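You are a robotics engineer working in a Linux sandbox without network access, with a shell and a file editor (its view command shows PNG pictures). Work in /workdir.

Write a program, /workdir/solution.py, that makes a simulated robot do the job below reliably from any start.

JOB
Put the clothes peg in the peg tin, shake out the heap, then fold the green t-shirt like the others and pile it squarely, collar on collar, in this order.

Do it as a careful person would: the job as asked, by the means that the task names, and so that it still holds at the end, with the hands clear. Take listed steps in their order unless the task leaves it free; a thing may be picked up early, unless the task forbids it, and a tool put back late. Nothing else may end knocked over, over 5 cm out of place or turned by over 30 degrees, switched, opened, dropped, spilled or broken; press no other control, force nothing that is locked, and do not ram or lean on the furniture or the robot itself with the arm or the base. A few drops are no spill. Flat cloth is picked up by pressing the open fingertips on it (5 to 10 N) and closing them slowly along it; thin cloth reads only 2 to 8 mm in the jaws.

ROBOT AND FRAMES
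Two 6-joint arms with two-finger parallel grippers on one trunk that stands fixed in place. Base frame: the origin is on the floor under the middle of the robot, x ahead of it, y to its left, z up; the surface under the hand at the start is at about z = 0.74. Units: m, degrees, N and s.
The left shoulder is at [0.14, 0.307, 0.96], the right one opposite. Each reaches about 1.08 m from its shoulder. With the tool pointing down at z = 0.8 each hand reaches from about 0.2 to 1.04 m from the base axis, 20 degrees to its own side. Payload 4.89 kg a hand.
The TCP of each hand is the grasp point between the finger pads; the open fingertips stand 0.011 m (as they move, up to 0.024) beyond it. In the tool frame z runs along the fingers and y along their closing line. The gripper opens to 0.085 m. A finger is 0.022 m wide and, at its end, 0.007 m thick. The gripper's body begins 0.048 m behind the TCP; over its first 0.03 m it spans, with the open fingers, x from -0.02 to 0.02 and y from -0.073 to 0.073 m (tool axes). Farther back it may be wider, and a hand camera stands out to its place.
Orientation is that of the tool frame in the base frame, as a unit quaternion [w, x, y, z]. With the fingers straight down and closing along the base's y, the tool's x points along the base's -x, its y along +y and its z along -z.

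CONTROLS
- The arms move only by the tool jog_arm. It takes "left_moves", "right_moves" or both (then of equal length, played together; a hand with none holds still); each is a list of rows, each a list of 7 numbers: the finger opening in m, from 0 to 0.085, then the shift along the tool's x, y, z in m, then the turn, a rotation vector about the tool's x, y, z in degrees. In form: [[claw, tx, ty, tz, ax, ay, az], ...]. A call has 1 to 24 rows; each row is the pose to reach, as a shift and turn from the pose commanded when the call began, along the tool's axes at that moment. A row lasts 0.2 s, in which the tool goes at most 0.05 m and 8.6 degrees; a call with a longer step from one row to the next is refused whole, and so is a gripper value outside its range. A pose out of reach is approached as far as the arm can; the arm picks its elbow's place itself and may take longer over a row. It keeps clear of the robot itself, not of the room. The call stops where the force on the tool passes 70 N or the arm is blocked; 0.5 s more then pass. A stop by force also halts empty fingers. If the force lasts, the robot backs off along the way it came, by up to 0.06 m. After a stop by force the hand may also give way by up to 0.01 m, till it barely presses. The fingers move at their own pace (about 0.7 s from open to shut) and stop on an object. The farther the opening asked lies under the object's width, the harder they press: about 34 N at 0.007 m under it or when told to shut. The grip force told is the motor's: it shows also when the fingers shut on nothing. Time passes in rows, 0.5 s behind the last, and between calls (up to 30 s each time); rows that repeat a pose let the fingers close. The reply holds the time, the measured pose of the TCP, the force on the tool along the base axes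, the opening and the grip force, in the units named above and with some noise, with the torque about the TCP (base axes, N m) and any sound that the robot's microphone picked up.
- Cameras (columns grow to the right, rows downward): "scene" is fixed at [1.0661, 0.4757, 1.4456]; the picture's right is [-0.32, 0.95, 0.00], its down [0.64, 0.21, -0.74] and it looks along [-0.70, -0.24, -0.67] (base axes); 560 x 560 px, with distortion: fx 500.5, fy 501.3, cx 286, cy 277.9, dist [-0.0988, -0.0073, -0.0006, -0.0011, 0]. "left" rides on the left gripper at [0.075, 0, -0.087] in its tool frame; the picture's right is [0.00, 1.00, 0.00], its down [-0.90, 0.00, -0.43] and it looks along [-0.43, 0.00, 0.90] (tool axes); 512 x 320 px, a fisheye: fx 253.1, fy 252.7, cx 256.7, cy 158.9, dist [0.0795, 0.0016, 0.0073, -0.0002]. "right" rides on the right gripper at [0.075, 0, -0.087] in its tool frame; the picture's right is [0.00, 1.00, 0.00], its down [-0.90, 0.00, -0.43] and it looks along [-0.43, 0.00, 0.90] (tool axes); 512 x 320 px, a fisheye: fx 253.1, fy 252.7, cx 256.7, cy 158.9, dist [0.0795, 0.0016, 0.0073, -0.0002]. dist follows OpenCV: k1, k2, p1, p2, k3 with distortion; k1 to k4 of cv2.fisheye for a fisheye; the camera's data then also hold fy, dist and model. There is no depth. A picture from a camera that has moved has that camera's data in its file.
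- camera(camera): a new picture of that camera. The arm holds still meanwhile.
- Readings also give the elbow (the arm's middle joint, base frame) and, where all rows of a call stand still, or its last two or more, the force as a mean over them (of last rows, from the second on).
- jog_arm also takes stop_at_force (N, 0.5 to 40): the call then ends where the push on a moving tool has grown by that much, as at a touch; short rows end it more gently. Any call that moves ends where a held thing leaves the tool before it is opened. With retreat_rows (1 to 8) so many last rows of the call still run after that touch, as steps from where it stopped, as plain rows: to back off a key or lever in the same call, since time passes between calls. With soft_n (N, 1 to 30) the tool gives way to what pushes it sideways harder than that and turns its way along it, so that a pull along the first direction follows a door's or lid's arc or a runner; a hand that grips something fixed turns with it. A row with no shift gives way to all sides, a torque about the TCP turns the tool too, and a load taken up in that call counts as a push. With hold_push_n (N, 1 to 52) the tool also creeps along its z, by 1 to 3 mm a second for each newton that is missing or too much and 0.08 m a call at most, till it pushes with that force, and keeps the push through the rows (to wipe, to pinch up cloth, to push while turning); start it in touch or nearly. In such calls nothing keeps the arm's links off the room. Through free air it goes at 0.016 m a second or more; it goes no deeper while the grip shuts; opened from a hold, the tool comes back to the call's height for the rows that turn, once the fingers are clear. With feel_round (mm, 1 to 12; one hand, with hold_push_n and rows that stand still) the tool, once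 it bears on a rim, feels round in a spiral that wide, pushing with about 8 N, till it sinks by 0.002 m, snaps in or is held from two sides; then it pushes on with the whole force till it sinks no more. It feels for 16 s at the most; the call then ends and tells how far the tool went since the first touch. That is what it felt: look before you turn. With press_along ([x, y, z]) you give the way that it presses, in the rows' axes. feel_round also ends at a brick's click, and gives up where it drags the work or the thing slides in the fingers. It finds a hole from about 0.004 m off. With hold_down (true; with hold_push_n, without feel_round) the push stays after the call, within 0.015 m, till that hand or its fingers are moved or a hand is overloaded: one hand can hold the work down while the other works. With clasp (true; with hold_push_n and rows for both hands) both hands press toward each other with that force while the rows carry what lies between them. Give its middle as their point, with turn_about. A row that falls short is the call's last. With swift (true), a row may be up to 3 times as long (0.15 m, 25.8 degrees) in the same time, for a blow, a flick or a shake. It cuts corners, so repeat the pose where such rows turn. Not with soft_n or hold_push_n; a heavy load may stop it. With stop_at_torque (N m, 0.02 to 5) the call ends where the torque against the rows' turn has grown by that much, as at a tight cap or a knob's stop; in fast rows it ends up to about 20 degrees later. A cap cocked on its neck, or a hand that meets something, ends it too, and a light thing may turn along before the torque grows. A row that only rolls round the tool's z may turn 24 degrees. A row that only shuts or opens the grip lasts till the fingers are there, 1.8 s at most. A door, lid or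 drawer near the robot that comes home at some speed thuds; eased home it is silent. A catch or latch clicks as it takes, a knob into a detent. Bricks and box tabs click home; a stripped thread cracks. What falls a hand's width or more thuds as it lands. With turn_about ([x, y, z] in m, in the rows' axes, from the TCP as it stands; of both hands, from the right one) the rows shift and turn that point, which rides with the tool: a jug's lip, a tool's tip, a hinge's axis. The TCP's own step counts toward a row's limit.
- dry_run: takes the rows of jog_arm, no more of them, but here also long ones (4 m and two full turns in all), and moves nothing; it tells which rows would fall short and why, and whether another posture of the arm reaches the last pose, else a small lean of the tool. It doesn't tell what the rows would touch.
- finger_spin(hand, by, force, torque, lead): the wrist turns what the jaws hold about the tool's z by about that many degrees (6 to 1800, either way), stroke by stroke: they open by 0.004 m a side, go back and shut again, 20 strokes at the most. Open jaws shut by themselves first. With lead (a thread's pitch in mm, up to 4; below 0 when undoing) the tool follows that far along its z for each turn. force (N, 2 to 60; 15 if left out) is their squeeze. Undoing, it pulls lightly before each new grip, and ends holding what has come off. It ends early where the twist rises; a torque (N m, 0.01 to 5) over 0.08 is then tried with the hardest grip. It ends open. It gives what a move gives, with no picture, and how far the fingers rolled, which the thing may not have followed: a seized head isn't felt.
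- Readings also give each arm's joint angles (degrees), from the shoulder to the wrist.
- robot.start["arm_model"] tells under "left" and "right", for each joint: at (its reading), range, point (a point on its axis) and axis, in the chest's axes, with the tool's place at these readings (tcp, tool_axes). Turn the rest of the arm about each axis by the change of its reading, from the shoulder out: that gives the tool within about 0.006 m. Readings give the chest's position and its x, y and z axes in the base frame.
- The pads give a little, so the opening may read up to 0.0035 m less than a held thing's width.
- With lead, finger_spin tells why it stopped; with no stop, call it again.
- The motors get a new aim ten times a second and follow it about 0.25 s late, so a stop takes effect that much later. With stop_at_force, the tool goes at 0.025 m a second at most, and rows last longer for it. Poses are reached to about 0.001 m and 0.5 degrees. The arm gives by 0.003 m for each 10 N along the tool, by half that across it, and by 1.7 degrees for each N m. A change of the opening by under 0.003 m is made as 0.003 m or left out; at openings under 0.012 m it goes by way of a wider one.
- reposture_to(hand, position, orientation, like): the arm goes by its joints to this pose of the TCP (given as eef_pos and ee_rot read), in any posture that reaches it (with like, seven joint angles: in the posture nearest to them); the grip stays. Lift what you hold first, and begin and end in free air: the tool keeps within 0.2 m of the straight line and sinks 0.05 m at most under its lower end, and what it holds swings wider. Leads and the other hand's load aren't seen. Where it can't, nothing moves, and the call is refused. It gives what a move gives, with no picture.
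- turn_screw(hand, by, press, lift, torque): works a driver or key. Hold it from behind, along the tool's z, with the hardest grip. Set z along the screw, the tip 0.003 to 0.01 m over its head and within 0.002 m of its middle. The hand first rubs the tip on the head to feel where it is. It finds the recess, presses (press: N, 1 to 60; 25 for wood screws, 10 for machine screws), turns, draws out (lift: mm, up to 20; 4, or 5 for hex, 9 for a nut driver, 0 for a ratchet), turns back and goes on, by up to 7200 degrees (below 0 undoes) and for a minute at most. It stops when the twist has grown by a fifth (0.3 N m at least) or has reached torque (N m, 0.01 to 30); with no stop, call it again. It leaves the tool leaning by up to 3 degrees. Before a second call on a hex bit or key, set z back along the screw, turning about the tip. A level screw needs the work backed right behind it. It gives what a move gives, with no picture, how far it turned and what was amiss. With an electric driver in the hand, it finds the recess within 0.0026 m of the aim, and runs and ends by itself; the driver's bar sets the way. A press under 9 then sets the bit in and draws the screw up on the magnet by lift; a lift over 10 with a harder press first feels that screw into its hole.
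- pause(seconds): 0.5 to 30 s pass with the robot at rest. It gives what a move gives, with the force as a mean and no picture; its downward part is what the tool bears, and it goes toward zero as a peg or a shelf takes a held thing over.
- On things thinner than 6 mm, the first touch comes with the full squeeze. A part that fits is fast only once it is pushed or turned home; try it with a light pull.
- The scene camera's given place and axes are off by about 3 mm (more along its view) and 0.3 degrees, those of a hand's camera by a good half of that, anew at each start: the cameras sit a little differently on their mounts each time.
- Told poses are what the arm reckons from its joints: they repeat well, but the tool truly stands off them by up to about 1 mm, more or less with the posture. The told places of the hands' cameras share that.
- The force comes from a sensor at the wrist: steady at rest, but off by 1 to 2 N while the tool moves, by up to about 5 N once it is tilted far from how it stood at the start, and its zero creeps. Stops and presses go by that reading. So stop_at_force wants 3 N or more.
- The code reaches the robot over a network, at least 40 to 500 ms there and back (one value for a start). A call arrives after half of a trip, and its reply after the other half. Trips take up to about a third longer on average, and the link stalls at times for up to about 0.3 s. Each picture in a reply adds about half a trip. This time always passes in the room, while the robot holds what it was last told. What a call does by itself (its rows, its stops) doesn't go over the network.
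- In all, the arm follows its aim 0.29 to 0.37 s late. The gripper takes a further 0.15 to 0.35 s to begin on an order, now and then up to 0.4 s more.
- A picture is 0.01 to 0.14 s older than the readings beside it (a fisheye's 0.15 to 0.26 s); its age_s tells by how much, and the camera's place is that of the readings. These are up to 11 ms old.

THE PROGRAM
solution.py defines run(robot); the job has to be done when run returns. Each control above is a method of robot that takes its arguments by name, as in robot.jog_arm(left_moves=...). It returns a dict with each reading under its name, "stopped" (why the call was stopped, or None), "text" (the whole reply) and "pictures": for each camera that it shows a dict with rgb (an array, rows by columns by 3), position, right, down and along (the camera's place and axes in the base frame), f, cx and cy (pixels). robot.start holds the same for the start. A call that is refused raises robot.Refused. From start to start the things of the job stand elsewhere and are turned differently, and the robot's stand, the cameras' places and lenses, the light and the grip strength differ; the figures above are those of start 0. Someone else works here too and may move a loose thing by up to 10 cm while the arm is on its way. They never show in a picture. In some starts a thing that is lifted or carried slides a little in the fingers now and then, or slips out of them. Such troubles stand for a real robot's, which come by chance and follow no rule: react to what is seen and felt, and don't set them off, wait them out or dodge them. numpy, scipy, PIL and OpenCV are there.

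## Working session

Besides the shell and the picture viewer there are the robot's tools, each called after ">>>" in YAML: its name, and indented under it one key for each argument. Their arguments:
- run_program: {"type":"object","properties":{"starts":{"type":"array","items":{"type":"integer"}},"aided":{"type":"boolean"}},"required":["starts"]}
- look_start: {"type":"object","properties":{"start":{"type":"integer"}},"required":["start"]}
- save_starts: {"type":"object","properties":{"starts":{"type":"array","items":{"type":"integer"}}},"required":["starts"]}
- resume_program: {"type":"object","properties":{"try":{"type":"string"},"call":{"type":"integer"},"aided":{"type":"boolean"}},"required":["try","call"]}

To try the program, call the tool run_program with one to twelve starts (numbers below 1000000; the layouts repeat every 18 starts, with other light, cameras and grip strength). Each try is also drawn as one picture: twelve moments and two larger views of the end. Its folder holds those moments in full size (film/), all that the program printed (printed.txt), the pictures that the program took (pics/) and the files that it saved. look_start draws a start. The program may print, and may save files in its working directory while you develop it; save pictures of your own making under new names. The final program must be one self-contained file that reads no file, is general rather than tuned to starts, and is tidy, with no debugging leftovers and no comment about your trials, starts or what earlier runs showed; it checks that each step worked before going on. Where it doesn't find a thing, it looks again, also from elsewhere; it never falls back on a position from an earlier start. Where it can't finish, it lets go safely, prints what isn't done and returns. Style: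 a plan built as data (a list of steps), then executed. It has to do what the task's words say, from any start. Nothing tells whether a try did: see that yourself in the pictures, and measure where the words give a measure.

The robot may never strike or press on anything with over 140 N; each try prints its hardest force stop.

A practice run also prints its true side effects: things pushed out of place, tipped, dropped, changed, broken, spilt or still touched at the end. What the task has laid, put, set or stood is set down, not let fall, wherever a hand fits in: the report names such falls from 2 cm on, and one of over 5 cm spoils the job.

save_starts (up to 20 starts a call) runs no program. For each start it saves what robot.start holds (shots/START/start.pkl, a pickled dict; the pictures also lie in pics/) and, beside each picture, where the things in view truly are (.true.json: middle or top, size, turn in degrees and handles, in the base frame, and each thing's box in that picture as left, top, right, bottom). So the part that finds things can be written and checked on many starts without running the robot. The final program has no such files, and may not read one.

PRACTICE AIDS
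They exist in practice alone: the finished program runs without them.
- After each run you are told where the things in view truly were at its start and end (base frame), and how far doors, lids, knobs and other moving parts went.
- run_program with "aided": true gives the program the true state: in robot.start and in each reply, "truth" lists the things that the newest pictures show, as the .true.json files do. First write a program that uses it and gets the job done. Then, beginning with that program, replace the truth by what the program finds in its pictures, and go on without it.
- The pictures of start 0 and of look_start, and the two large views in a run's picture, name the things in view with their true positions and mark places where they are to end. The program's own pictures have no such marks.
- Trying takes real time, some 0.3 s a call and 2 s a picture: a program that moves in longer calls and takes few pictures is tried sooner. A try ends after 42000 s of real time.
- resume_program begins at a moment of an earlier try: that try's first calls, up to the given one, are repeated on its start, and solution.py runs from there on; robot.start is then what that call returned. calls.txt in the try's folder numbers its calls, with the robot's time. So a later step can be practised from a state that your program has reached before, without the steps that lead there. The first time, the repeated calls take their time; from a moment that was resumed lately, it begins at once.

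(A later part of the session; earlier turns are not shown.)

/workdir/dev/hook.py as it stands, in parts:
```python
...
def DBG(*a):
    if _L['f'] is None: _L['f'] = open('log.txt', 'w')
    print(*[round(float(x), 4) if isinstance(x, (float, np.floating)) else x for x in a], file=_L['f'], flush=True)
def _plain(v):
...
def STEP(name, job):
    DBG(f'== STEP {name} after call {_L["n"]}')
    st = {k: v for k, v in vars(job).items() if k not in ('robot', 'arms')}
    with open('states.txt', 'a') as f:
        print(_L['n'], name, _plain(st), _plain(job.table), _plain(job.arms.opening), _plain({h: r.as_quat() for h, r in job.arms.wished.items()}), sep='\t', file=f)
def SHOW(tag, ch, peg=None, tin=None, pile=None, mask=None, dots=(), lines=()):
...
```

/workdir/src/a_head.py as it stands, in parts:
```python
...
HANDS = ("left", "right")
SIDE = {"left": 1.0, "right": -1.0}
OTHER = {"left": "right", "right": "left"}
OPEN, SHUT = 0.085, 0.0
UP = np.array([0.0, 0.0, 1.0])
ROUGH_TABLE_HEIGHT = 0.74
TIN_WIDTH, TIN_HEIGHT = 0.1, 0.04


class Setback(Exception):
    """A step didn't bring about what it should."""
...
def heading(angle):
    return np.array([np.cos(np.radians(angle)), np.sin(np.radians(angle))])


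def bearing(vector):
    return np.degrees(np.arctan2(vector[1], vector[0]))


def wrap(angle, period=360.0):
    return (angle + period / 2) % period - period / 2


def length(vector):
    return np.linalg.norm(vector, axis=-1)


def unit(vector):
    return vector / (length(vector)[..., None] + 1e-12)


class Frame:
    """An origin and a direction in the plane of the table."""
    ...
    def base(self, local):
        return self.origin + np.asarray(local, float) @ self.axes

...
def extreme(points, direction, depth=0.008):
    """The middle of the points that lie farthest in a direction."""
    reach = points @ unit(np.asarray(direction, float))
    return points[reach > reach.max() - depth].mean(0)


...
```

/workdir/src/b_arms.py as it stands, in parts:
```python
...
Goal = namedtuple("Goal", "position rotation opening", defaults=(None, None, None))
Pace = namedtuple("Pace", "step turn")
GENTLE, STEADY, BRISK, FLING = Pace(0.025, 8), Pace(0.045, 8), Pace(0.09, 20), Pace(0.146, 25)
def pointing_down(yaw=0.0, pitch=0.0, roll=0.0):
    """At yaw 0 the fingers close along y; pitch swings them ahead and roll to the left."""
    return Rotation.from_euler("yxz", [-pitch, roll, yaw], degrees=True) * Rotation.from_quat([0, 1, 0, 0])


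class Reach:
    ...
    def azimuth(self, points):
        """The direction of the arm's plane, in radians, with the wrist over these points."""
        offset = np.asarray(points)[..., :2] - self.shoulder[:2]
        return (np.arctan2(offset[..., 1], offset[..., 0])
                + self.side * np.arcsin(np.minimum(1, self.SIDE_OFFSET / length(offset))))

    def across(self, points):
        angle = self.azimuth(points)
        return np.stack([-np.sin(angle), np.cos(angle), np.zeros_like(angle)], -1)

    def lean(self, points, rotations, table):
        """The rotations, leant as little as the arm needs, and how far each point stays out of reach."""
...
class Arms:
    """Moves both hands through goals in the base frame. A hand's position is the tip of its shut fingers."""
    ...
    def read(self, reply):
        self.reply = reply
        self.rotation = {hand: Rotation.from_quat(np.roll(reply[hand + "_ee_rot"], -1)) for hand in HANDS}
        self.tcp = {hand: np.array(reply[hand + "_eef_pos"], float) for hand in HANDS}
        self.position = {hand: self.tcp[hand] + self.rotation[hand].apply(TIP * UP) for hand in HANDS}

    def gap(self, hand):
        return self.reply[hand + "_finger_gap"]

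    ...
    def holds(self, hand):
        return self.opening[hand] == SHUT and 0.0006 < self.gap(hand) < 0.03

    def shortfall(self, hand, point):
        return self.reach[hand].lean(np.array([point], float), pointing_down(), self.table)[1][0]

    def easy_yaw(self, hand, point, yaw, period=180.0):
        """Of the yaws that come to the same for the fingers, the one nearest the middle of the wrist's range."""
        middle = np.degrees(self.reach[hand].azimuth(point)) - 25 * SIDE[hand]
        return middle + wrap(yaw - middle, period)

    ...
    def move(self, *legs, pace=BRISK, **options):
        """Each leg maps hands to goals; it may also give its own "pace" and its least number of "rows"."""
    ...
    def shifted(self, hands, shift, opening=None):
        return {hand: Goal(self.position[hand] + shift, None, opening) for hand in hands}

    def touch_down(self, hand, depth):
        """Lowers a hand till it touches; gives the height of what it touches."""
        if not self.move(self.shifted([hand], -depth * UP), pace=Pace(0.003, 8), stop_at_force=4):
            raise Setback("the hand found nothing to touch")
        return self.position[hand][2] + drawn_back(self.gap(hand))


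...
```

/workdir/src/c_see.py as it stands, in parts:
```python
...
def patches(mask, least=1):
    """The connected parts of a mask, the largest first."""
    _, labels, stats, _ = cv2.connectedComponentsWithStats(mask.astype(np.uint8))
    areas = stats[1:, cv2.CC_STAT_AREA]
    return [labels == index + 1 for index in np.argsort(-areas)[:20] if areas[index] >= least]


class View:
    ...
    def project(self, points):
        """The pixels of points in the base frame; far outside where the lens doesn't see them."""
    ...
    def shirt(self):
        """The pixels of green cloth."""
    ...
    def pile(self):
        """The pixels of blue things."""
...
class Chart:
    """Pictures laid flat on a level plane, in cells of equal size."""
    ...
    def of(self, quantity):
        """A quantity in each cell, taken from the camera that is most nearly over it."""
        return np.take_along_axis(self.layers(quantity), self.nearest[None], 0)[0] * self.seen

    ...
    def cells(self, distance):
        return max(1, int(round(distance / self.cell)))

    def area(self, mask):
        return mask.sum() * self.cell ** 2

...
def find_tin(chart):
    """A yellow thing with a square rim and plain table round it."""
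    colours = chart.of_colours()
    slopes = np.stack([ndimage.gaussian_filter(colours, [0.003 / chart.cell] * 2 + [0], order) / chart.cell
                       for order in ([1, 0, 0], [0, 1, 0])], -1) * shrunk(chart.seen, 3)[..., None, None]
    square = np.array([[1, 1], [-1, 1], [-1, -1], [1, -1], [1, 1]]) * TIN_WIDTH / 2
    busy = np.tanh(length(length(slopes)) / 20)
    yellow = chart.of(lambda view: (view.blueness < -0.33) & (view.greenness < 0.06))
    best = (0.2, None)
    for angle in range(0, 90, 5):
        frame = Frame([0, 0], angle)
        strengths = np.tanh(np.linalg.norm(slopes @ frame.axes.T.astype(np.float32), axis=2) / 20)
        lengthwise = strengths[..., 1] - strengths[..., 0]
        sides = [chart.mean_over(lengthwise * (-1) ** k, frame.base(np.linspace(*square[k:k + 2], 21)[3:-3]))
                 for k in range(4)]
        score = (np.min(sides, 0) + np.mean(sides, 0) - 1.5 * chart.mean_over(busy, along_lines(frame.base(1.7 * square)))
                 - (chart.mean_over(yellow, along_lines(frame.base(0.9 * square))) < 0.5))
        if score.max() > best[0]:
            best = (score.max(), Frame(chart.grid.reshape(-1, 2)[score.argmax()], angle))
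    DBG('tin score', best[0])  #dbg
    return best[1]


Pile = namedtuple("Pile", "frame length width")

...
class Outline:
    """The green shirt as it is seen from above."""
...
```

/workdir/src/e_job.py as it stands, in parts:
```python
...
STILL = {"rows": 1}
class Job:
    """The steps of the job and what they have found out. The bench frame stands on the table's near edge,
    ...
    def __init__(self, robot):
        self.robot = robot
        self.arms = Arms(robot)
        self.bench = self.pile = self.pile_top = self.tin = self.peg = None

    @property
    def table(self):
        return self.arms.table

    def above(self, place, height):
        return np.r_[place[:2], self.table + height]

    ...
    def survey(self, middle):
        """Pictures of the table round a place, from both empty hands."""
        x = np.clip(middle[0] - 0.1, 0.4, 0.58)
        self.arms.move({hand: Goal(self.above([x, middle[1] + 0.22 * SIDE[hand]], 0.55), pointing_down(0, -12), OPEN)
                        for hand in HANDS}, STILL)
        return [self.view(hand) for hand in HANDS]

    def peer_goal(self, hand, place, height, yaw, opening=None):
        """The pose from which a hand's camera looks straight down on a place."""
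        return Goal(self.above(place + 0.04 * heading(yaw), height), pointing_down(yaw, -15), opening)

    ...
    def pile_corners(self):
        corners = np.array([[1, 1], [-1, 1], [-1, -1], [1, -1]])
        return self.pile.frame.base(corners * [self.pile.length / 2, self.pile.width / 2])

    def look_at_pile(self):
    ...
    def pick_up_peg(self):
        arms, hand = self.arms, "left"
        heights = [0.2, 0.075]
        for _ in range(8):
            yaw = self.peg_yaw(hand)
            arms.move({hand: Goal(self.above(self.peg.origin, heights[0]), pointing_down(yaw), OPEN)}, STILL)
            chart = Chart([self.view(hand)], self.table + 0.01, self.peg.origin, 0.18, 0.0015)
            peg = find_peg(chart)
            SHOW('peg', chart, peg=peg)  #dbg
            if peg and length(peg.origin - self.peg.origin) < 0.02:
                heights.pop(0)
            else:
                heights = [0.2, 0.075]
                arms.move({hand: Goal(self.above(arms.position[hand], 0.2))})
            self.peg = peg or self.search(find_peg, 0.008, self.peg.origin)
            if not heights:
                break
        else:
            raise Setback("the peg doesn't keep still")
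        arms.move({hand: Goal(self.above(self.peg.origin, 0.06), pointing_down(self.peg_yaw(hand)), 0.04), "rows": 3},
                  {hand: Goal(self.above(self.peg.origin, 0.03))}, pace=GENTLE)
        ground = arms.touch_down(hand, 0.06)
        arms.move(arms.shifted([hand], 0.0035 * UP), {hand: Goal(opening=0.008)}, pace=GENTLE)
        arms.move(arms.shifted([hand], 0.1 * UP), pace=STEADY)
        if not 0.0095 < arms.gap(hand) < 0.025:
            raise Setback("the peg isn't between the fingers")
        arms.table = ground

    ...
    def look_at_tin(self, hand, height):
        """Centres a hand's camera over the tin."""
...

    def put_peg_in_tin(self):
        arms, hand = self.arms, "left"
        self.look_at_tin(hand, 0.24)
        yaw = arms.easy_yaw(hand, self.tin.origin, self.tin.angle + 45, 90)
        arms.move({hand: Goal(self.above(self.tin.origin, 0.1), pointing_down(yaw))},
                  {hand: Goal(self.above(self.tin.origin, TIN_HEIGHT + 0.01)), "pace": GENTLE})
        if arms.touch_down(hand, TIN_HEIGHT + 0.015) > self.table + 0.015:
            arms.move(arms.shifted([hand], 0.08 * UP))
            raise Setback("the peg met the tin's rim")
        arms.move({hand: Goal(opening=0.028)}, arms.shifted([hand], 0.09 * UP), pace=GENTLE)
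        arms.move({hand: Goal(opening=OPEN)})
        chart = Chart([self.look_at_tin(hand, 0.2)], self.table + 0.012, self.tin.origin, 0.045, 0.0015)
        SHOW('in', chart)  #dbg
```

View /workdir/dev/v.png

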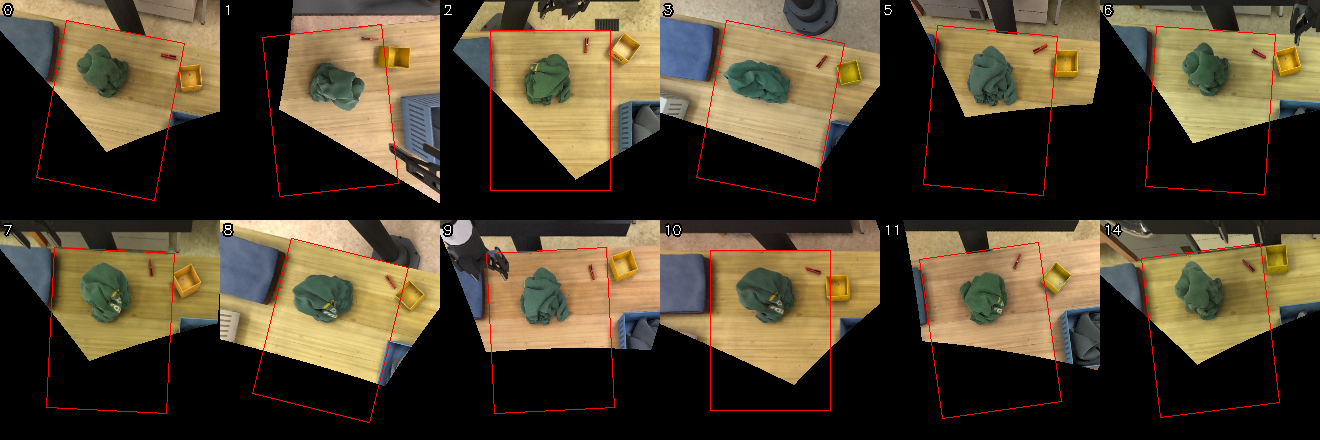

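```bash
cd /workdir && python3 - <<'E'
s=open('src/a_head.py').read()
s=s.replace("TIN_WIDTH, TIN_HEIGHT = 0.1, 0.04\n","TIN_WIDTH, TIN_HEIGHT = 0.1, 0.04\nSHIRT_LENGTH, SHIRT_WIDTH, SLEEVE_SPAN, SHIRT_AREA = 0.68, 0.5, 0.78, 0.36\nSQUARE = np.array([[1, 1], [-1, 1], [-1, -1], [1, -1]]) / 2\n")
open('src/a_head.py','w').write(s)

s=open('src/b_arms.py').read()
s=s.replace('''    def shortfall(self, hand, point):
        return self.reach[hand].lean(np.array([point], float), pointing_down(), self.table)[1][0]
''','''    def shortfall(self, hand, points):
        return self.reach[hand].lean(np.reshape(points, (-1, 3)), pointing_down(), self.table)[1]

    def upright_margin(self, hand, places):
        """How much farther out than these places the hand could still stand upright on the table."""
        return 0.91 - length(places[..., :2] - self.reach[hand].shoulder[:2])

    def elbow_room(self, left, right):
        """How far the nearer hand stays from the arm that reaches past it."""
        return np.max([((left - right)[..., :2] * self.reach[hand].across(place)[..., :2]).sum(-1)
                       for hand, place in zip(HANDS, (left, right))], axis=0)
''')
s+='''

class Hold:
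    """Both hands with the shirt between them. They keep their grips on it wherever they carry it."""

    def __init__(self, arms, angle=None):
        line = (arms.position["left"] - arms.position["right"])[:2]
        back = Rotation.from_euler("z", 90 - bearing(line) if angle is None else -angle, degrees=True)
        self.arms, self.width = arms, length(line)
        self.grips = {hand: back * arms.wished[hand] for hand in HANDS}

    def at(self, frame, x, height, slack=0.0, opening=None, **timing):
        """The leg that brings the hands to both sides of a frame's x axis, at a height over the table."""
        turn = Rotation.from_euler("z", frame.angle, degrees=True)
        return {hand: Goal(np.r_[frame.base([x, SIDE[hand] * (self.width - slack) / 2]), self.arms.table + height],
                           turn * self.grips[hand], opening) for hand in HANDS} | timing

    def farthest(self, frame, x, height):
        """As much of the way to x as both arms can go."""
        while any(self.arms.shortfall(hand, goal.position)[0] for hand, goal in self.at(frame, x, height).items()):
            if frame.base([x, 0])[0] < 0.5:
                break
            x -= 0.01
        return x
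'''
open('src/b_arms.py','w').write(s)

s=open('src/c_see.py').read()
s=s.replace('''Pile = namedtuple("Pile"''','''def lies_in_tin(chart, tin):
    """Whether something as large as the peg, and much redder than the tin, lies on its floor."""
    floor = np.abs(tin.local(chart.grid)).max(-1) < 0.42 * TIN_WIDTH
    redness = chart.of(lambda view: view.blueness / 3 - view.greenness)
    red = floor & (redness > np.median(redness[floor]) + 0.3)
    DBG('red in tin', chart.area(red) * 1e4, np.percentile(redness[floor], [10, 50, 80, 93]))  #dbg
    return chart.area(red) > 0.0003


Pile = namedtuple("Pile"''')
s=s.replace("square = np.array([[1, 1], [-1, 1], [-1, -1], [1, -1], [1, 1]]) * TIN_WIDTH / 2","square = SQUARE[[0, 1, 2, 3, 0]] * TIN_WIDTH")
s+='''
    def tip(self, direction, inset):
        """Where to pinch the tip that points most nearly in a direction, and the way that it points."""
        end = extreme(self.points, direction, 0.005)
        outward = unit(end - self.points[length(self.points - end) < 0.06].mean(0))
        return Frame(end - inset * outward, bearing(outward))

    def shows_print(self):
        """Whether the light, thin strokes of the print on the shirt's front are to be seen."""
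        lightness = self.chart.of(lambda view: view.lightness)
        inner = self.depths > 0.012
        disc = cv2.getStructuringElement(cv2.MORPH_ELLIPSE, (self.chart.cells(0.05),) * 2)
        background = np.maximum(cv2.morphologyEx(lightness, cv2.MORPH_OPEN, disc), np.median(lightness[inner]))
        DBG('print area', *[self.chart.area(inner & (lightness > background + t)) * 1e4 for t in (0.3, 0.45, 0.6)])  #dbg
        return self.chart.area(inner & (lightness > background + 0.45)) > 0.0008

    def cuts(self, frame, axis, stations):
        """Where lines across one axis of a frame enter and leave the outline; NaN where they miss it."""
        local = frame.local(self.points)
        cuts = [local[np.abs(local[:, axis] - station) < 0.004, 1 - axis] for station in stations]
        return np.array([[cut.min(), cut.max()] if len(cut) else [np.nan] * 2 for cut in cuts])


Body = namedtuple("Body", "frame width skew reach roughness")


def find_body(outline, angle, side_length):
    """The end of the shirt's body that lies against an angle, a straight edge between two parallel sides.
    The frame stands in the middle of that edge, with x along the body; reach is the way to the other end."""
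    right, left = (extreme(outline.points, heading(angle + turn)) for turn in (-135, 135))
    frame = Frame((left + right) / 2, bearing(left - right) - 90)
    stations = np.linspace(0.2, 1, 12) * side_length
    sides = outline.cuts(frame, 0, stations)
    if np.isnan(sides).any():
        return None
    slope, offset = np.polyfit(stations, sides.mean(1), 1)
    frame = Frame(frame.base([0, offset]), frame.angle + np.degrees(np.arctan(slope)))
    sides = outline.cuts(frame, 0, stations)
    width = np.median(np.diff(sides))
    stations = np.linspace(-0.4, 0.4, 21) * width
    ends = outline.cuts(frame, 1, stations)
    if np.isnan(ends).any():
        return None
    skew, start = np.polyfit(stations, ends[:, 0], 1)
    roughness = max(np.ptp(sides, axis=0).max(), np.ptp(ends[:, 0] - skew * stations))
    return Body(Frame(frame.base([start, 0]), frame.angle), width, skew, ends[:, 1].max() - start, roughness)
'''
open('src/c_see.py','w').write(s)

s=open('src/e_job.py').read()
s=s.replace('''        corners = np.array([[1, 1], [-1, 1], [-1, -1], [1, -1]])
        return self.pile.frame.base(corners * [self.pile.length / 2, self.pile.width / 2])
''','''        return self.pile.frame.base(SQUARE * [self.pile.length, self.pile.width])
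''')
s=s.replace("self.bench = self.pile = self.pile_top = self.tin = self.peg = None\n","self.bench = self.lane = self.pile = self.pile_top = self.tin = self.peg = None\n        self.span = self.hem_side = self.body = self.half = None\n")
s=s.replace("arms.move(arms.shifted([hand], 0.0035 * UP), {hand: Goal(opening=0.008)}, pace=GENTLE)","arms.move(arms.shifted([hand], 0.002 * UP), {hand: Goal(opening=0.006)}, {\"rows\": 3}, pace=GENTLE)")
s=s[:s.index("    def put_peg_in_tin")]+'''    def put_peg_in_tin(self):
        arms, hand = self.arms, "left"
        self.look_at_tin(hand, 0.24)
        yaw = arms.easy_yaw(hand, self.tin.origin, self.tin.angle + 45, 90)
        arms.move({hand: Goal(self.above(self.tin.origin, 0.1), pointing_down(yaw))},
                  {hand: Goal(self.above(self.tin.origin, TIN_HEIGHT + 0.01)), "pace": GENTLE}, pace=STEADY)
        if arms.touch_down(hand, TIN_HEIGHT + 0.02) > self.table + 0.018:
            arms.move(arms.shifted([hand], 0.08 * UP))
            raise Setback("the peg met the tin's rim")
        arms.move({hand: Goal(opening=0.028)}, {"rows": 3}, pace=GENTLE)
        arms.move(arms.shifted([hand], 0.09 * UP), {hand: Goal(opening=OPEN)}, pace=GENTLE)

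    def peg_is_in_tin(self):
        self.arms.move({"left": Goal(opening=OPEN)})
        view = self.look_at_tin("left", 0.2)
        return lies_in_tin(Chart([view], self.table + 0.012, self.tin.origin, 0.07, 0.0015), self.tin)

    def stow_peg(self):
        if not self.peg_is_in_tin():
            self.pick_up_peg()
            self.put_peg_in_tin()
            if not self.peg_is_in_tin():
                raise Setback("the peg isn't in the tin")
        self.mark_lane()

    # ------------------------------------------------------------ the room on the table

    def mark_lane(self):
        right = self.bench.local(self.pile_corners())[:, 1].max()
        left = self.bench.local(self.tin.base(SQUARE * TIN_WIDTH))[:, 1].min()
        self.bench = Frame(self.bench.base([0, (left + right) / 2]), self.bench.angle)
        self.lane = left - right

    def at(self, depth, side, height):
        return self.above(self.bench.base([depth, side]), height)

    def depth_of(self, x):
        """The depth on the bench that lies this far ahead of the robot."""
        return (x - self.bench.origin[0]) / self.bench.axes[0, 0]

    @property
    def hang_depth(self):
        return max(0.17, self.depth_of(0.5))

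    def from_pile(self, places):
        """How far places are from the pile; negative on it."""
        return (np.abs(self.pile.frame.local(places)) - [self.pile.length / 2, self.pile.width / 2]).max(-1)

    def room(self, places):
        """How far places are from the pile, from the tin and from the sides of the lane behind them."""
        from_tin = np.abs(self.tin.local(places)).max(-1) - TIN_WIDTH / 2
        return np.min([self.from_pile(places), from_tin, 0.32 - np.abs(self.bench.local(places)[..., 1])], axis=0)

    # ------------------------------------------------------------ handling cloth

    def see_shirt(self, depth=0.38, height=0.005):
        middle = self.bench.base([depth, 0])
        outline = Outline(Chart(self.survey(middle), self.table + height, middle, np.array([0.52, 0.65])))
        return outline

    def pinch(self, grips, opening=0.05, coming_turn=0.0):
        """Pinches up the cloth at a frame for each hand, closing across the frame's x."""
        arms, over, down = self.arms, {}, {"pace": STEADY}
        for hand, grip in grips.items():
            yaw = arms.easy_yaw(hand, grip.origin, grip.angle + coming_turn / 2) - coming_turn / 2
            if arms.upright_margin(hand, grip.origin) < -0.02:
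                yaw = np.degrees(arms.reach[hand].azimuth(grip.origin))
            ground = self.pile_top if self.from_pile(grip.origin) < 0.02 else self.table
            over[hand] = Goal(np.r_[grip.origin, ground + 0.13], pointing_down(yaw), opening)
            down[hand] = Goal(np.r_[grip.origin, ground + 0.006])
        arms.move(over, down)
        try:
            arms.move({"rows": 6}, arms.shifted(grips, 0.004 * UP, SHUT) | {"rows": 4}, pace=GENTLE, hold_push_n=7)
        except Setback:
            arms.move(arms.shifted(grips, 0.001 * UP, SHUT), {"rows": 3}, pace=GENTLE)
        if not all(arms.holds(hand) for hand in grips):
            raise Setback("a pinch caught no cloth")

    def check_hold(self, hands=HANDS):
        if not all(self.arms.holds(hand) for hand in hands):
            raise Setback("the shirt has slipped out of the fingers")

    def stretch(self, width, height):
        """Lifts the shirt in both hands and draws them apart till it is just taut."""
        hold = Hold(self.arms, self.bench.angle)
        hold.width = width
        self.arms.move(hold.at(self.bench, self.hang_depth + 0.05, 0.3, slack=0.04),
                       hold.at(self.bench, self.hang_depth, height))
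        self.check_hold()
        self.arms.move(hold.at(self.bench, self.hang_depth, height, slack=-0.22), pace=Pace(0.005, 8), stop_at_force=4)
        self.check_hold()
        hold.width = Hold(self.arms).width - 0.012
        DBG('width', hold.width)  #dbg
        return hold

    def shake(self, hold, height):
        """The legs of two sharp shakes."""
        up, down = (hold.at(self.bench, self.hang_depth + ahead, height + rise, slack=0.02, pace=FLING)
                    for ahead, rise in ((0.07, 0.1), (0, 0)))
        return [up, STILL, down, STILL] * 2

    def let_go(self, hold, frame, x, height, sweep=0.0, slack=0.0):
        """Opens both hands and lifts them off, brushing the pinched edge over by the sweep along x."""
        self.check_hold()
        self.arms.move(hold.at(frame, x, height, slack, 0.035), {"rows": 3},
                       hold.at(frame, x + sweep, height + 0.01, slack),
                       hold.at(frame, x + sweep, height + 0.05, slack),
                       hold.at(frame, x + sweep, height + 0.15, slack, OPEN, pace=STEADY), pace=GENTLE)

    # ------------------------------------------------------------ shaking out

    def grab_heap(self, hand):
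        arms = self.arms
        outline = self.see_shirt(0.3, 0.04)
        fit = np.min([outline.depth(outline.points), self.room(outline.points) - 0.06,
                      arms.upright_margin(hand, outline.points), self.bench.local(outline.points)[:, 0] - 0.04], axis=0)
        grip = Frame(outline.points[fit.argmax()], self.bench.angle + 90)
        SHOW('heap', outline.chart, mask=outline.mask, dots=[grip.origin])  #dbg
        if outline.area < 0.2 * SHIRT_AREA:
            rotation = pointing_down(arms.easy_yaw(hand, grip.origin, grip.angle))
            arms.move({hand: Goal(self.above(grip.origin, 0.2), rotation), OTHER[hand]: self.watch_goal(OTHER[hand])},
                      {hand: Goal(self.above(grip.origin, 0.06)), "pace": STEADY}, {hand: Goal(opening=SHUT)}, {"rows": 2})
            if arms.holds(hand):
                return
        arms.move({OTHER[hand]: self.watch_goal(OTHER[hand])})
        self.pinch({hand: grip})

    def watch_goal(self, hand):
        """The pose from which a hand sees the shirt hang from the other one."""
        return Goal(self.at(self.hang_depth - 0.03, 0.44 * SIDE[hand], 0.27),
                    pointing_down(self.bench.angle - 10 * SIDE[hand], 0, -60 * SIDE[hand]), OPEN)

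    def hang(self, hand):
        """Lets the shirt hang free from one hand; gives how far down it reaches."""
        arms, other, side = self.arms, OTHER[hand], SIDE[hand]
        legs = [{hand: Goal(self.at(self.hang_depth, 0.12 * side, 0.4),
                            pointing_down(arms.easy_yaw(hand, self.at(self.hang_depth, 0, 0), self.bench.angle + 90)))}]
        if arms.holds(other):
            arms.move(legs.pop() | {other: Goal(self.at(self.hang_depth, -0.18 * side, 0.3))})
            self.check_hold([hand])
            legs = [{other: Goal(opening=OPEN)}, {"rows": 2}]
        arms.move(*legs, {hand: Goal(self.at(self.hang_depth, 0, 0.88)), other: self.watch_goal(other)}, {"rows": 3})
        self.check_hold([hand])
        view = self.view(other)
        drops, depths = np.meshgrid(np.arange(0, 0.95, 0.005), np.arange(-0.2, 0.2, 0.005), indexing="ij")
        plane = arms.position[hand] - drops[..., None] * UP + depths[..., None] * np.r_[self.bench.axes[0], 0]
        cloth = patches(cv2.remap(view.shirt() * view.clear, view.project(plane), None, cv2.INTER_LINEAR) > 0.5, 100)
        if not cloth:
            raise Setback("no shirt is seen to hang from the hand")
        DBG('hang', drops[cloth[0]].max())  #dbg
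        return drops[cloth[0]].max()

    def take_tip(self, hand, near, direction, *legs):
        """Runs the legs, while a free hand comes to look for a tip of the shirt near a place; then pinches it."""
        look = Goal(self.above(near + 0.07 * direction, 0.27), pointing_down(self.bench.angle, -12), OPEN)
        self.arms.move(*legs, {hand: look}, STILL)
        self.check_hold([OTHER[hand]])
        outline = Outline(Chart([self.view(hand)], self.table + 0.006, near, 0.26, 0.002))
        grip = outline.tip(direction, 0.02)
        SHOW('tip', outline.chart, mask=outline.mask, lines=[grip.base([[0, -0.025], [0, 0.025]])])  #dbg
        if self.room(grip.origin) < 0.04 or self.bench.local(grip.origin)[0] < 0.02:
            raise Setback("the shirt's tip lies where it can't be pinched")
        self.pinch({hand: grip})

    def take_far_corners(self):
        """Passes the shirt from hand to hand by its lowest tip, till they hold the ends of its diagonal."""
        hand, depth = "right", self.hang_depth
        self.grab_heap(hand)
        for _ in range(5):
            self.span, side = self.hang(hand), SIDE[hand]
            self.take_tip(OTHER[hand], self.bench.base([depth, -0.07 * side]), -side * self.bench.axes[1],
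                          {hand: Goal(self.at(depth, -0.1 * side, self.span + 0.01)), "rows": 4},
                          {hand: Goal(self.at(depth, 0.23 * side, max(0.14, self.span - 0.25))), "pace": STEADY})
            if self.span > 0.93 * SLEEVE_SPAN:
                return
            hand = OTHER[hand]
        raise Setback("the shirt doesn't come to hang at its full length")

    def take_sleeves(self):
        """Under the taut diagonal hangs the second sleeve, nearer to the hem's corner: that hand changes over."""
        bench, hold = self.bench, self.stretch(self.span - 0.09, 0.6)
        self.arms.move(*self.shake(hold, 0.6), hold.at(bench, 0.37, 0.5, rows=6), hold.at(bench, 0.37, 0.43),
                       hold.at(bench, 0.09, 0.2), pace=STEADY)
        self.check_hold()
        outline = Outline(Chart([self.view("scene")], self.table + 0.006, bench.base([0.25, 0]), 0.4))
        sleeve = extreme(outline.points, bench.axes[0], 0.015)
        SHOW('apex', outline.chart, mask=outline.mask, dots=[sleeve])  #dbg
        DBG('apex', bench.local(sleeve), outline.shows_print())  #dbg
        hand = "left" if bench.local(sleeve)[1] > 0 else "right"
        self.take_tip(hand, sleeve, heading(bench.angle + 15 * SIDE[hand]),
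                      {hand: Goal(self.at(0.08, 0.2 * SIDE[hand], 0.06))}, {hand: Goal(opening=OPEN)}, {"rows": 3},
                      {hand: Goal(self.at(0.08, 0.2 * SIDE[hand], 0.2))})

    def lay_out_hem(self):
        """Lays the shirt down by its sleeves, with the hem trailing on the far side."""
        bench, hold = self.bench, self.stretch(SLEEVE_SPAN - 0.14, 0.66)
        far = hold.farthest(bench, np.clip(0.64, self.depth_of(0.86), self.depth_of(0.95)), 0.6)
        height, slack = max(0.16, 0.55 - 0.85 * (far - 0.1)), hold.width - (self.lane - 0.16)
        self.arms.move(*self.shake(hold, 0.66), hold.at(bench, far, 0.62, rows=7))
        self.arms.move(hold.at(bench, far, 0.55), hold.at(bench, far - (0.55 - height) / 0.85, height),
                       hold.at(bench, 0.1, 0.07, slack), pace=STEADY)
        self.let_go(hold, bench, 0.1, 0.07, slack=slack)
        self.hem_side = 1

    def spread(self):
        """Shakes the shirt by its hem and lays it out, till it lies open with its front up."""
        for attempt in range(5):
            outline = self.see_shirt()
            front_up = outline.shows_print()
            self.body = find_body(outline, self.bench.angle + 90 + 90 * self.hem_side, 0.5 * SHIRT_LENGTH)
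            SHOW('flat', outline.chart, mask=outline.mask, lines=[self.body.frame.base(np.array([[.32, .5], [0, .5], [0, 0], [self.body.reach, 0], [0, 0], [0, -.5], [.32, -.5]]) * [1, self.body.width])] if self.body else [])  #dbg
            DBG('flat', outline.area, front_up, _plain(self.body))  #dbg
            if attempt and front_up and self.lies_open(outline, 0.87 - 0.05 * attempt):
                return
            self.lay_by_hem(outline, self.hem_side if front_up else -self.hem_side)
        raise Setback("the shirt doesn't come to lie open")

    def lies_open(self, outline, share):
        body = self.body
        return (body is not None and outline.area > share * SHIRT_AREA and body.width > 0.92 * SHIRT_WIDTH
                and body.roughness < 0.04 and abs(body.skew) < 0.12)

    def lay_by_hem(self, outline, hem_side):
        """Takes the shirt up by its hem and lays it with the hem far (1) or near (-1); a change turns it over."""
        bench = self.bench
        grips = {hand: outline.tip([self.hem_side, SIDE[hand]] @ bench.axes, 0.025) for hand in HANDS}
        width = length(grips["left"].origin - grips["right"].origin)
        DBG('hem grips', _plain(grips), width)  #dbg
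        if width < 0.5 * SHIRT_WIDTH:
            raise Setback("the hem's corners aren't to be seen")
        self.pinch(grips)
        high = SHIRT_LENGTH + 0.04
        hold = self.stretch(width - 0.03, high)
        if not 0.76 * SHIRT_WIDTH < hold.width < 1.04 * SHIRT_WIDTH:
            raise Setback("what the hands hold isn't the hem")
        lane = Frame(bench.base([0, -0.01]), bench.angle)
        if hem_side < 0:
            start, end = hold.farthest(lane, 0.76, high), 0.06
        else:
            start, end = self.depth_of(0.3), hold.farthest(lane, 0.73, 0.015)
        self.arms.move(*self.shake(hold, high))
        self.arms.move(hold.at(lane, start, high, pace=FLING), hold.at(lane, start, high - 0.05, rows=2),
                       hold.at(lane, end - 0.1 * hem_side, 0.08), hold.at(lane, end, 0.015, pace=STEADY))
        self.let_go(hold, lane, end, 0.015, 0.03 * hem_side)
        self.hem_side = hem_side

    # ------------------------------------------------------------ folding

    def crease_ends(self, half_length):
        """Where the hands pinch the halved shirt, from the middle of its fold with x toward the collar."""
        return {"left": np.array([0.025, -self.pile.width / 2]), "right": np.array([half_length - 0.075, -self.pile.width / 2])}

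    def place_for_half(self, way):
        """Where to lay the halved shirt, turned toward the pile, so that both folds have the most room to spare.
        The frame stands on the fold with the left hand at +y; the collar lies along x times way."""
        arms, best = self.arms, (-np.inf, None)
        origins = self.bench.base(np.mgrid[0.15:0.66:0.02, -0.1:0.26:0.02].reshape(2, -1).T)
        for turn in range(30, 91, 5):
            axes = Frame([0, 0], self.bench.angle - way * turn).axes
            margins = []
            for x, height in ((0.44 * way, 0.4), (0, 0.015)):
                hands = {hand: origins + [x, 0.23 * SIDE[hand]] @ axes for hand in HANDS}
                margins.append(arms.elbow_room(**hands) - 0.2)
                for hand, places in hands.items():
                    points = np.c_[places, np.full(len(places), self.table + height)]
                    margins += [0.06 - 10 * arms.shortfall(hand, points), places[:, 0] - 0.25]
            margins += [self.room(places) - 0.07 for places in hands.values()]
            hands = {hand: origins + way * end @ axes for hand, end in self.crease_ends(self.pile.length).items()}
            margins.append(arms.elbow_room(**hands) - 0.18)
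            for hand, places in hands.items():
                margins += [self.room(places) - 0.05, arms.upright_margin(hand, places) + 0.02,
                            self.bench.local(places)[:, 0] - 0.06]
            for corner in (SQUARE + [0.5, 0]) * [way * self.pile.length, self.pile.width]:
                places = origins + corner @ axes
                margins += [self.room(places) + 0.02, 0.4 - np.abs(self.bench.local(places)[:, 0] - 0.38)]
            score = np.min(margins, axis=0) + 0.1 * np.minimum(margins, 0.1).mean(0)
            if score.max() > best[0]:
                best = (score.max(), Frame(origins[score.argmax()], self.bench.angle - way * turn))
                worst = np.array(margins)[:, score.argmax()]  #dbg
        DBG('half place', way, best[0], self.bench.local(best[1].origin), best[1].angle - self.bench.angle, np.argsort(worst)[:4], np.sort(worst)[:4])  #dbg
        return best[1]

    def fold_in_half(self):
        """Lifts the shirt by the middles of its sides and lays it down with the hem's half underneath."""
        body, way = self.body, -self.hem_side
        place = self.place_for_half(way)
        fold = SHIRT_LENGTH - self.pile.length - 0.008
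        sides = {hand: way * SIDE[hand] * (body.width / 2 - 0.022) for hand in HANDS}
        grips = {hand: Frame(body.frame.base([fold + body.skew * y, y]), body.frame.angle + 90) for hand, y in sides.items()}
        here = Frame(body.frame.base([fold, 0]), body.frame.angle + 90 - 90 * way)
        self.pinch(grips, coming_turn=wrap(place.angle - here.angle))
        hold = Hold(self.arms)
        self.arms.move(hold.at(here, 0, 0.42), hold.at(place, 0.44 * way, 0.4), pace=STEADY)
        self.check_hold()
        self.view("scene")  #dbg
        self.arms.move(hold.at(place, 0.44 * way, 0.35), hold.at(place, 0, 0.015), pace=STEADY)
        self.let_go(hold, place, 0, 0.015, -0.04 * way)
        self.half = Frame(place.origin, place.angle + 90 - 90 * way)

    def see_half(self):
        """The halved shirt: its frame, on the middle of the fold with x toward the collar, and its length."""
        outline = self.see_shirt(self.bench.local(self.half.base([0.15, 0]))[0])
        stations = np.linspace(-0.16, 0.16, 17)
        fold = outline.cuts(self.half, 1, stations)[:, 0]
        if np.isnan(fold).any():
            raise Setback("the halved shirt isn't where it was laid")
        slope, offset = np.polyfit(stations, fold, 1)
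        frame = Frame(self.half.base([offset, 0]), self.half.angle - np.degrees(np.arctan(slope)))
        sides = np.median(outline.cuts(frame, 0, np.linspace(0.03, 0.07, 5)), axis=0)
        frame = Frame(frame.base([0, sides.mean()]), frame.angle)
        half_length = outline.cuts(frame, 1, np.linspace(-0.12, 0.12, 31))[:, 1].max()
        SHOW('half', outline.chart, mask=outline.mask, pile=Pile(Frame(frame.base([half_length / 2, 0]), frame.angle), half_length, self.pile.width))  #dbg
        DBG('half', half_length, sides, slope, offset, np.ptp(fold - slope * stations))  #dbg
        if not (abs(half_length - self.pile.length) < 0.05 and np.ptp(sides) > 0.9 * SHIRT_WIDTH):
            raise Setback("the first fold isn't right")
        return frame, half_length

    def fold_onto_pile(self):
        """Lifts the halved shirt along one crease and lays it on the pile with both its sides turned under."""
        self.arms.move({"left": Goal(self.at(self.hang_depth, 0.25, 0.4))})
        self.look_at_pile()
        self.half, half_length = self.see_half()
        ends, width = self.crease_ends(half_length), self.pile.width
        self.pinch({hand: Frame(self.half.base(end), self.half.angle) for hand, end in ends.items()},
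                   coming_turn=wrap(self.pile.frame.angle - self.half.angle))
        hold, middle = Hold(self.arms), (ends["left"] + ends["right"]) / 2
        here = Frame(self.half.base(middle), self.half.angle + 90)
        place = Frame(self.pile.frame.base([middle[0] - half_length / 2, -width / 2]), self.pile.frame.angle + 90)
        top, flap = self.pile_top - self.table, (SLEEVE_SPAN - width) / 2
        self.arms.move(hold.at(here, 0.03, 0.15), hold.at(here, 0.1, width + flap + 0.08),
                       hold.at(place, width - flap - 0.01, top + width + flap + 0.03), {"rows": 3}, pace=STEADY)
        self.check_hold()
        self.view("scene")  #dbg
        self.arms.move(hold.at(place, width - flap - 0.01, top + width + flap - 0.02),
                       hold.at(place, width + 0.02, top + width - 0.03), pace=GENTLE)
        self.view("scene")  #dbg
        self.arms.move(hold.at(place, width / 2, top + width / 2 + 0.02), hold.at(place, 0.015, top + 0.02), pace=GENTLE)
        self.view("scene")  #dbg
        self.let_go(hold, place, 0.015, top + 0.02, -0.04)

    def check_pile(self):
        self.arms.move({"left": Goal(self.at(self.hang_depth, 0.1, 0.35))},
                       {"right": self.peer_goal("right", self.pile.frame.origin, 0.42, 0, OPEN)}, STILL)
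        outline = Outline(Chart([self.view("right")], self.pile_top + 0.008, self.pile.frame.origin, 0.33, 0.0015))
        SHOW('final', outline.chart, mask=outline.mask, pile=self.pile)  #dbg
        local = self.pile.frame.local(outline.points)
        DBG('final', local.min(0), local.max(0), self.pile.length / 2, self.pile.width / 2)  #dbg

    def free_hands(self):
        """Sets down whatever the hands hold, in the middle of the lane, and lifts them clear."""
        arms = self.arms
        holding = [hand for hand in HANDS if arms.opening[hand] < 0.01 and arms.gap(hand) > arms.opening[hand] + 0.0006]
        arms.move({hand: Goal(np.r_[arms.position[hand][:2], max(arms.position[hand][2], self.table + 0.2)])
                   for hand in HANDS}, pace=STEADY)
        if holding and self.lane:
            sides = {hand: SIDE[hand] * (0.14 * (len(holding) - 1) if hand in holding else 0.35) for hand in HANDS}
            arms.move({hand: Goal(self.at(self.hang_depth + 0.2, sides[hand], 0.6), pointing_down()) for hand in HANDS},
                      {hand: Goal(self.at(0.15, sides[hand], 0.07)) for hand in holding})
        arms.move({hand: Goal(opening=OPEN) for hand in HANDS}, {"rows": 3})
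        if holding:
            arms.move(arms.shifted(holding, 0.15 * UP))
'''
open('src/e_job.py','w').write(s)
E
cat > src/z_plan.py <<'E'


# ---------------------------------------------------------------- the plan

Step = namedtuple("Step", "name action back_to")
PLAN = [
    Step("find the things", Job.find_things, Job.find_things),
    Step("measure the pile", Job.measure_pile, Job.find_things),
    Step("put the peg in the tin", Job.stow_peg, Job.stow_peg),
    Step("take the shirt by two far corners", Job.take_far_corners, Job.take_far_corners),
    Step("take it by its sleeves", Job.take_sleeves, Job.take_far_corners),
    Step("lay out its hem", Job.lay_out_hem, Job.take_far_corners),
    Step("shake it out and spread it", Job.spread, Job.take_far_corners),
    Step("fold it in half", Job.fold_in_half, Job.take_far_corners),
    Step("fold its sides under and pile it", Job.fold_onto_pile, Job.take_far_corners),
    Step("see that it lies squarely", Job.check_pile, Job.take_far_corners),
]
MOST_SETBACKS = 8


def run(robot):
    job = Job(robot)
    index = setbacks = 0
    index = RESUME(job)  #dbg
    while index < len(PLAN):
        step = PLAN[index]
        STEP(step.name, job)  #dbg
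        try:
            step.action(job)
            index += 1
        except (Setback, robot.Refused) as setback:
            print(f"Setback in '{step.name}': {setback}")
            DBG('SETBACK', setback)  #dbg
            for _ in range(3):
                try:
                    job.free_hands()
                    break
                except (Setback, robot.Refused):
                    continue
            setbacks += 1
            if setbacks > MOST_SETBACKS:
                print("Not done: " + "; ".join(step.name for step in PLAN[index:]))
                return
            index = [other.action for other in PLAN].index(step.back_to)
    print("Done: the peg is in its tin and the green t-shirt lies folded on the pile.")
E
cat >> dev/hook.py <<'E'
_STATES = []
def RESUME(job):
    """When resumed, take up the state whose call left the hands where they are now."""
    if not job.robot.start.get('time_s'): return 0
    best = min(_STATES, key=lambda s: abs(s[0] - job.robot.start['time_s']))
    DBG('RESUME', best[0], job.robot.start['time_s'], best[1])
    vars(job).update(best[2]); job.arms.table = best[3]; job.arms.opening = best[4]
    job.arms.wished = {h: Rotation.from_quat(q) for h, q in best[5].items()}
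    return [s.name for s in PLAN].index(best[1])
E
cat > dev/fakecloth.py <<'E'
def fake_cloth(f):
    import inspect,os
    half=np.array([[0,.25],[.43,.25],[.40,.33],[.53,.395],[.62,.214],[.68,.078],[.652,0]]);T=np.vstack([half,half[::-1]*[1,-1]])
    G=(60,95,70);st={'n':0,'flat':0}
    def polys(f):
        fr={x.function:x.frame.f_locals for x in inspect.stack()[:12]};job=fr['view']['self'];A=job.arms;B=job.bench
        def flat(p,z=0.005): return np.c_[p,np.full(len(p),job.table+z)]
        if 'grab_heap' in fr: return [(flat(B.base(SQUARE*0.2+[0.26,0])),G)]
        if 'hang' in fr:
            st['n']+=1;p=A.position[fr['hang']['hand']];L=0.45 if st['n']==1 else 0.8
            return [(p+np.array([[0,0,0],[.1,0,-L/2],[0,0,-L],[-.1,0,-L/2]]),G)]
        if 'take_tip' in fr: return [(flat(Frame(fr['take_tip']['near'],bearing(fr['take_tip']['direction'])).base([[0,0],[-.25,.1],[-.25,-.1]])),G)]
        if 'take_sleeves' in fr: return [(flat(B.base([[.33,.1*int(os.environ.get('P','1'))],[.05,.3],[.05,-.3]])),G)]
        if 'spread' in fr:
            st['flat']+=1
            F=Frame(B.base([0.05,0]),B.angle) if job.hem_side<0 else Frame(B.base([min(0.72,job.depth_of(0.92 if st['flat']==1 else 1.02)),0]),B.angle+180)
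            return [(flat(F.base(T)),G)]+[(flat(F.base(SQUARE*[.02,.16]+[.41,0])),(230,230,220))]*(st['flat']>1 or os.environ.get('P')=='-1')
        if 'see_half' in fr: return [(flat(job.half.base(np.maximum(T-[.32,0],[0,-1]))),G)]
        if 'check_pile' in fr: return [(flat(job.pile_corners(),0.05),G)]
        return []
    global lies_in_tin
    def lies_in_tin(*a): f.polys=polys;f.width=0.004;return True
    td=Arms.touch_down
    Arms.touch_down=lambda s,h,d: 0.78 if h=='right' else td(s,h,d)
E
python3 dev/build.py && P=1 python3 dev/fake.py 2 && sed -n '/far corners/,$p' /tmp/fk/log.txt | grep -v "pic\|show" | sed 's/F\[0 0 0\]//g' | cut -c1-150
```

```text
1206 lines
Done: the peg is in its tin and the green t-shirt lies folded on the pile.
# 2
 63[   4|139.2] REACH right row 6 [1.   0.08 0.78] 0.813 90 -125
== STEP take the shirt by two far corners after call 13
 14[   2| 13.4] 6 sw l:[0.517 0.323 1.313]  g85.0 r:[ 0.517 -0.117  1.313]  g85.0 
 17[   2| 16.7] 12 sw l:[0.474 0.564 1.022]  g85.0 r:[0.567 0.093 0.824]  g4.0 
 18[   2| 20.4] 14 sw l:[0.474 0.564 1.022]  g85.0 r:[0.483 0.09  1.631]  g4.0 
hang 0.45
 20[   2| 25.3] 20 sw l:[0.505 0.243 1.033]  g85.0 r:[ 0.5   -0.127  0.964]  g4.0 
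 22[   2| 27.8] 8 sw l:[0.5   0.147 0.77 ]  g50.0 
 23[   2| 30.7] 10 ho l:[0.5   0.147 0.774]  g4.0 
 24[   2| 32.6] 5 sw l:[0.5   0.223 1.164]  g4.0 r:[ 0.5   -0.077  1.064]  g4.0 
 25[   3| 35.9] 12 sw l:[0.483 0.11  1.636]  g4.0 r:[ 0.474 -0.357  1.022]  g85.0 
hang 0.785
 27[   3| 40.6] 19 sw l:[0.5   0.333 1.299]  g4.0 r:[ 0.505 -0.037  1.033]  g85.0 
 29[   3| 43.1] 8 sw r:[0.5  0.06 0.77]  g50.0 
 30[   3| 46.0] 10 ho r:[0.5   0.06  0.774]  g4.0 
== STEP take it by its sleeves after call 30
 31[   3| 48.7] 9 sw l:[0.5   0.451 1.364]  g4.0 r:[ 0.5   -0.244  1.364]  g4.0 
 32[   3| 54.0] 22 st l:[0.5   0.491 1.364]  g4.0 r:[ 0.5   -0.284  1.364]  g4.0 
width 0.763
 33[   3| 59.7] 24 sw l:[0.558 0.485 1.092]  g4.0 r:[ 0.558 -0.278  1.092]  g4.0 
 34[   3| 61.6] 5 sw l:[0.402 0.485 0.964]  g4.0 r:[ 0.402 -0.278  0.964]  g4.0 
print area 0.0 0.0 0.0
apex [0.318 0.095] False
 36[   3| 65.5] 15 sw l:[0.702 0.217 1.033]  g85.0 
 38[   3| 67.4] 5 sw l:[0.603 0.191 0.77 ]  g50.0 
 39[   3| 70.3] 10 ho l:[0.603 0.191 0.774]  g4.0 
== STEP lay out its hem after call 39
 40[   3| 73.2] 10 sw l:[0.5   0.423 1.424]  g4.0 r:[ 0.5   -0.217  1.424]  g4.0 
 41[   3| 78.5] 22 st l:[0.5   0.463 1.424]  g4.0 r:[ 0.5   -0.257  1.424]  g4.0 
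width 0.708
 42[   3| 83.2] 19 sw l:[0.933 0.454 1.376]  g4.0 r:[ 0.932 -0.251  1.375]  g4.0 
 43[   3| 88.7] 23  l:[0.412 0.304 0.834]  g4.0 r:[ 0.412 -0.098  0.834]  g4.0 
 44[   3| 91.6] 10  l:[0.412 0.304 0.984]  g85.0 r:[ 0.412 -0.098  0.984]  g85.0 
== STEP shake it out and spread it after call 44
 45[   3| 93.7] 6 sw l:[0.585 0.323 1.313]  g85.0 r:[ 0.583 -0.117  1.314]  g85.0 
print area 21.875 20.25 19.75
flat 0.371 True Body(Frame([0.96702, 0.10369],-179.951),0.50000,-0.34069,0.72233,0.09567)
hem grips {'left':Frame([0.89942, 0.33058],45.000),'right':Frame([0.99736, -0.12281],-43.176)} 0.4638
 48[   3| 96.6] 10 sw l:[0.899 0.331 0.77 ]  g50.0 r:[ 0.99  -0.124  0.769]  g50.0 
 49[   3| 99.5] 10 ho l:[0.899 0.331 0.774]  g4.0 r:[ 0.99  -0.124  0.773]  g4.0 
 50[   3|102.6] 11 sw l:[0.496 0.32  1.484]  g4.0 r:[ 0.493 -0.116  1.483]  g4.0 
 51[   3|107.9] 22 st l:[0.496 0.36  1.484]  g4.0 r:[ 0.494 -0.155  1.483]  g4.0 
width 0.502
 52[   3|111.2] 12 sw l:[0.496 0.344 1.484]  g4.0 r:[ 0.494 -0.14   1.483]  g4.0 
 53[   3|115.5] 17 sw l:[1.035 0.344 0.778]  g4.0 r:[ 1.032 -0.159  0.777]  g4.0 
 54[   3|118.8] 12  l:[1.061 0.344 0.926]  g85.0 r:[ 1.058 -0.159  0.924]  g85.0 
 55[   3|121.3] 8 sw l:[0.585 0.323 1.313]  g85.0 r:[ 0.583 -0.117  1.314]  g85.0 
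print area 45.6875 42.3125 39.375
flat 0.3635 True Body(Frame([1.01941, 0.1032],-180.061),0.50001,0.01534,0.67973,0.00730)
== STEP fold it in half after call 57
half place -1 0.0467 [0.49 0.08] 55.0 [10 12 25  0] [0.038 0.042 0.047 0.051]
 58[   4|123.8] 8 sw l:[0.71  0.332 0.77 ]  g50.0 r:[ 0.703 -0.124  0.77 ]  g50.0 
 59[   4|126.7] 10 ho l:[0.71  0.332 0.774]  g4.0 r:[ 0.703 -0.124  0.774]  g4.0 
 60[   4|132.0] 22  l:[ 0.363 -0.046  1.164]  g4.0 r:[ 0.737 -0.308  1.164]  g4.0 
 62[   4|135.9] 15  l:[0.615 0.314 0.779]  g4.0 r:[0.976 0.048 0.775]  g4.0 
 63[   4|139.2] 12  l:[0.638 0.347 0.929]  g85.0 r:[0.995 0.079 0.92 ]  g85.0  REACH right row 6 [1.   0.08 0.78] 0.813 90 -125
== STEP fold its sides under and pile it after call 63
 64[   4|140.9] 4 sw l:[0.5   0.353 1.164]  g85.0 
 65[   4|143.8] 10 sw r:[ 0.558 -0.367  1.183]  g85.0 
 67[   4|145.7] 5 sw l:[0.585 0.323 1.313]  g85.0 r:[ 0.583 -0.117  1.314]  g85.0 
half 0.3588 [-0.25   0.249] 0.0011 0.0007 0.0029
 70[   4|148.6] 10 sw l:[0.675 0.241 0.77 ]  g50.0 r:[0.526 0.03  0.77 ]  g50.0 
 71[   4|151.5] 10 ho l:[0.675 0.241 0.774]  g4.0 r:[0.526 0.03  0.774]  g4.0 
 72[   4|157.2] 24  l:[ 0.488 -0.095  1.364]  g4.0 r:[ 0.46  -0.342  1.364]  g4.0 
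 73[   4|159.5] 7  l:[ 0.369 -0.218  1.36 ]  g4.0 r:[ 0.395 -0.482  1.361]  g4.0 
 75[   4|164.2] 19  l:[ 0.654 -0.2    1.048]  g4.0 r:[ 0.677 -0.459  1.048]  g4.0 
 77[   4|168.3] 16  l:[ 0.378 -0.223  0.824]  g4.0 r:[ 0.398 -0.481  0.824]  g4.0 
 79[   5|171.4] 11  l:[ 0.338 -0.227  0.974]  g85.0 r:[ 0.358 -0.485  0.974]  g85.0 
== STEP see that it lies squarely after call 79
 80[   5|174.7] 12 sw l:[0.5   0.203 1.114]  g85.0 r:[ 0.558 -0.367  1.183]  g85.0 
final [-0.182 -0.139] [0.183 0.139] 0.1797 0.1371
END
```

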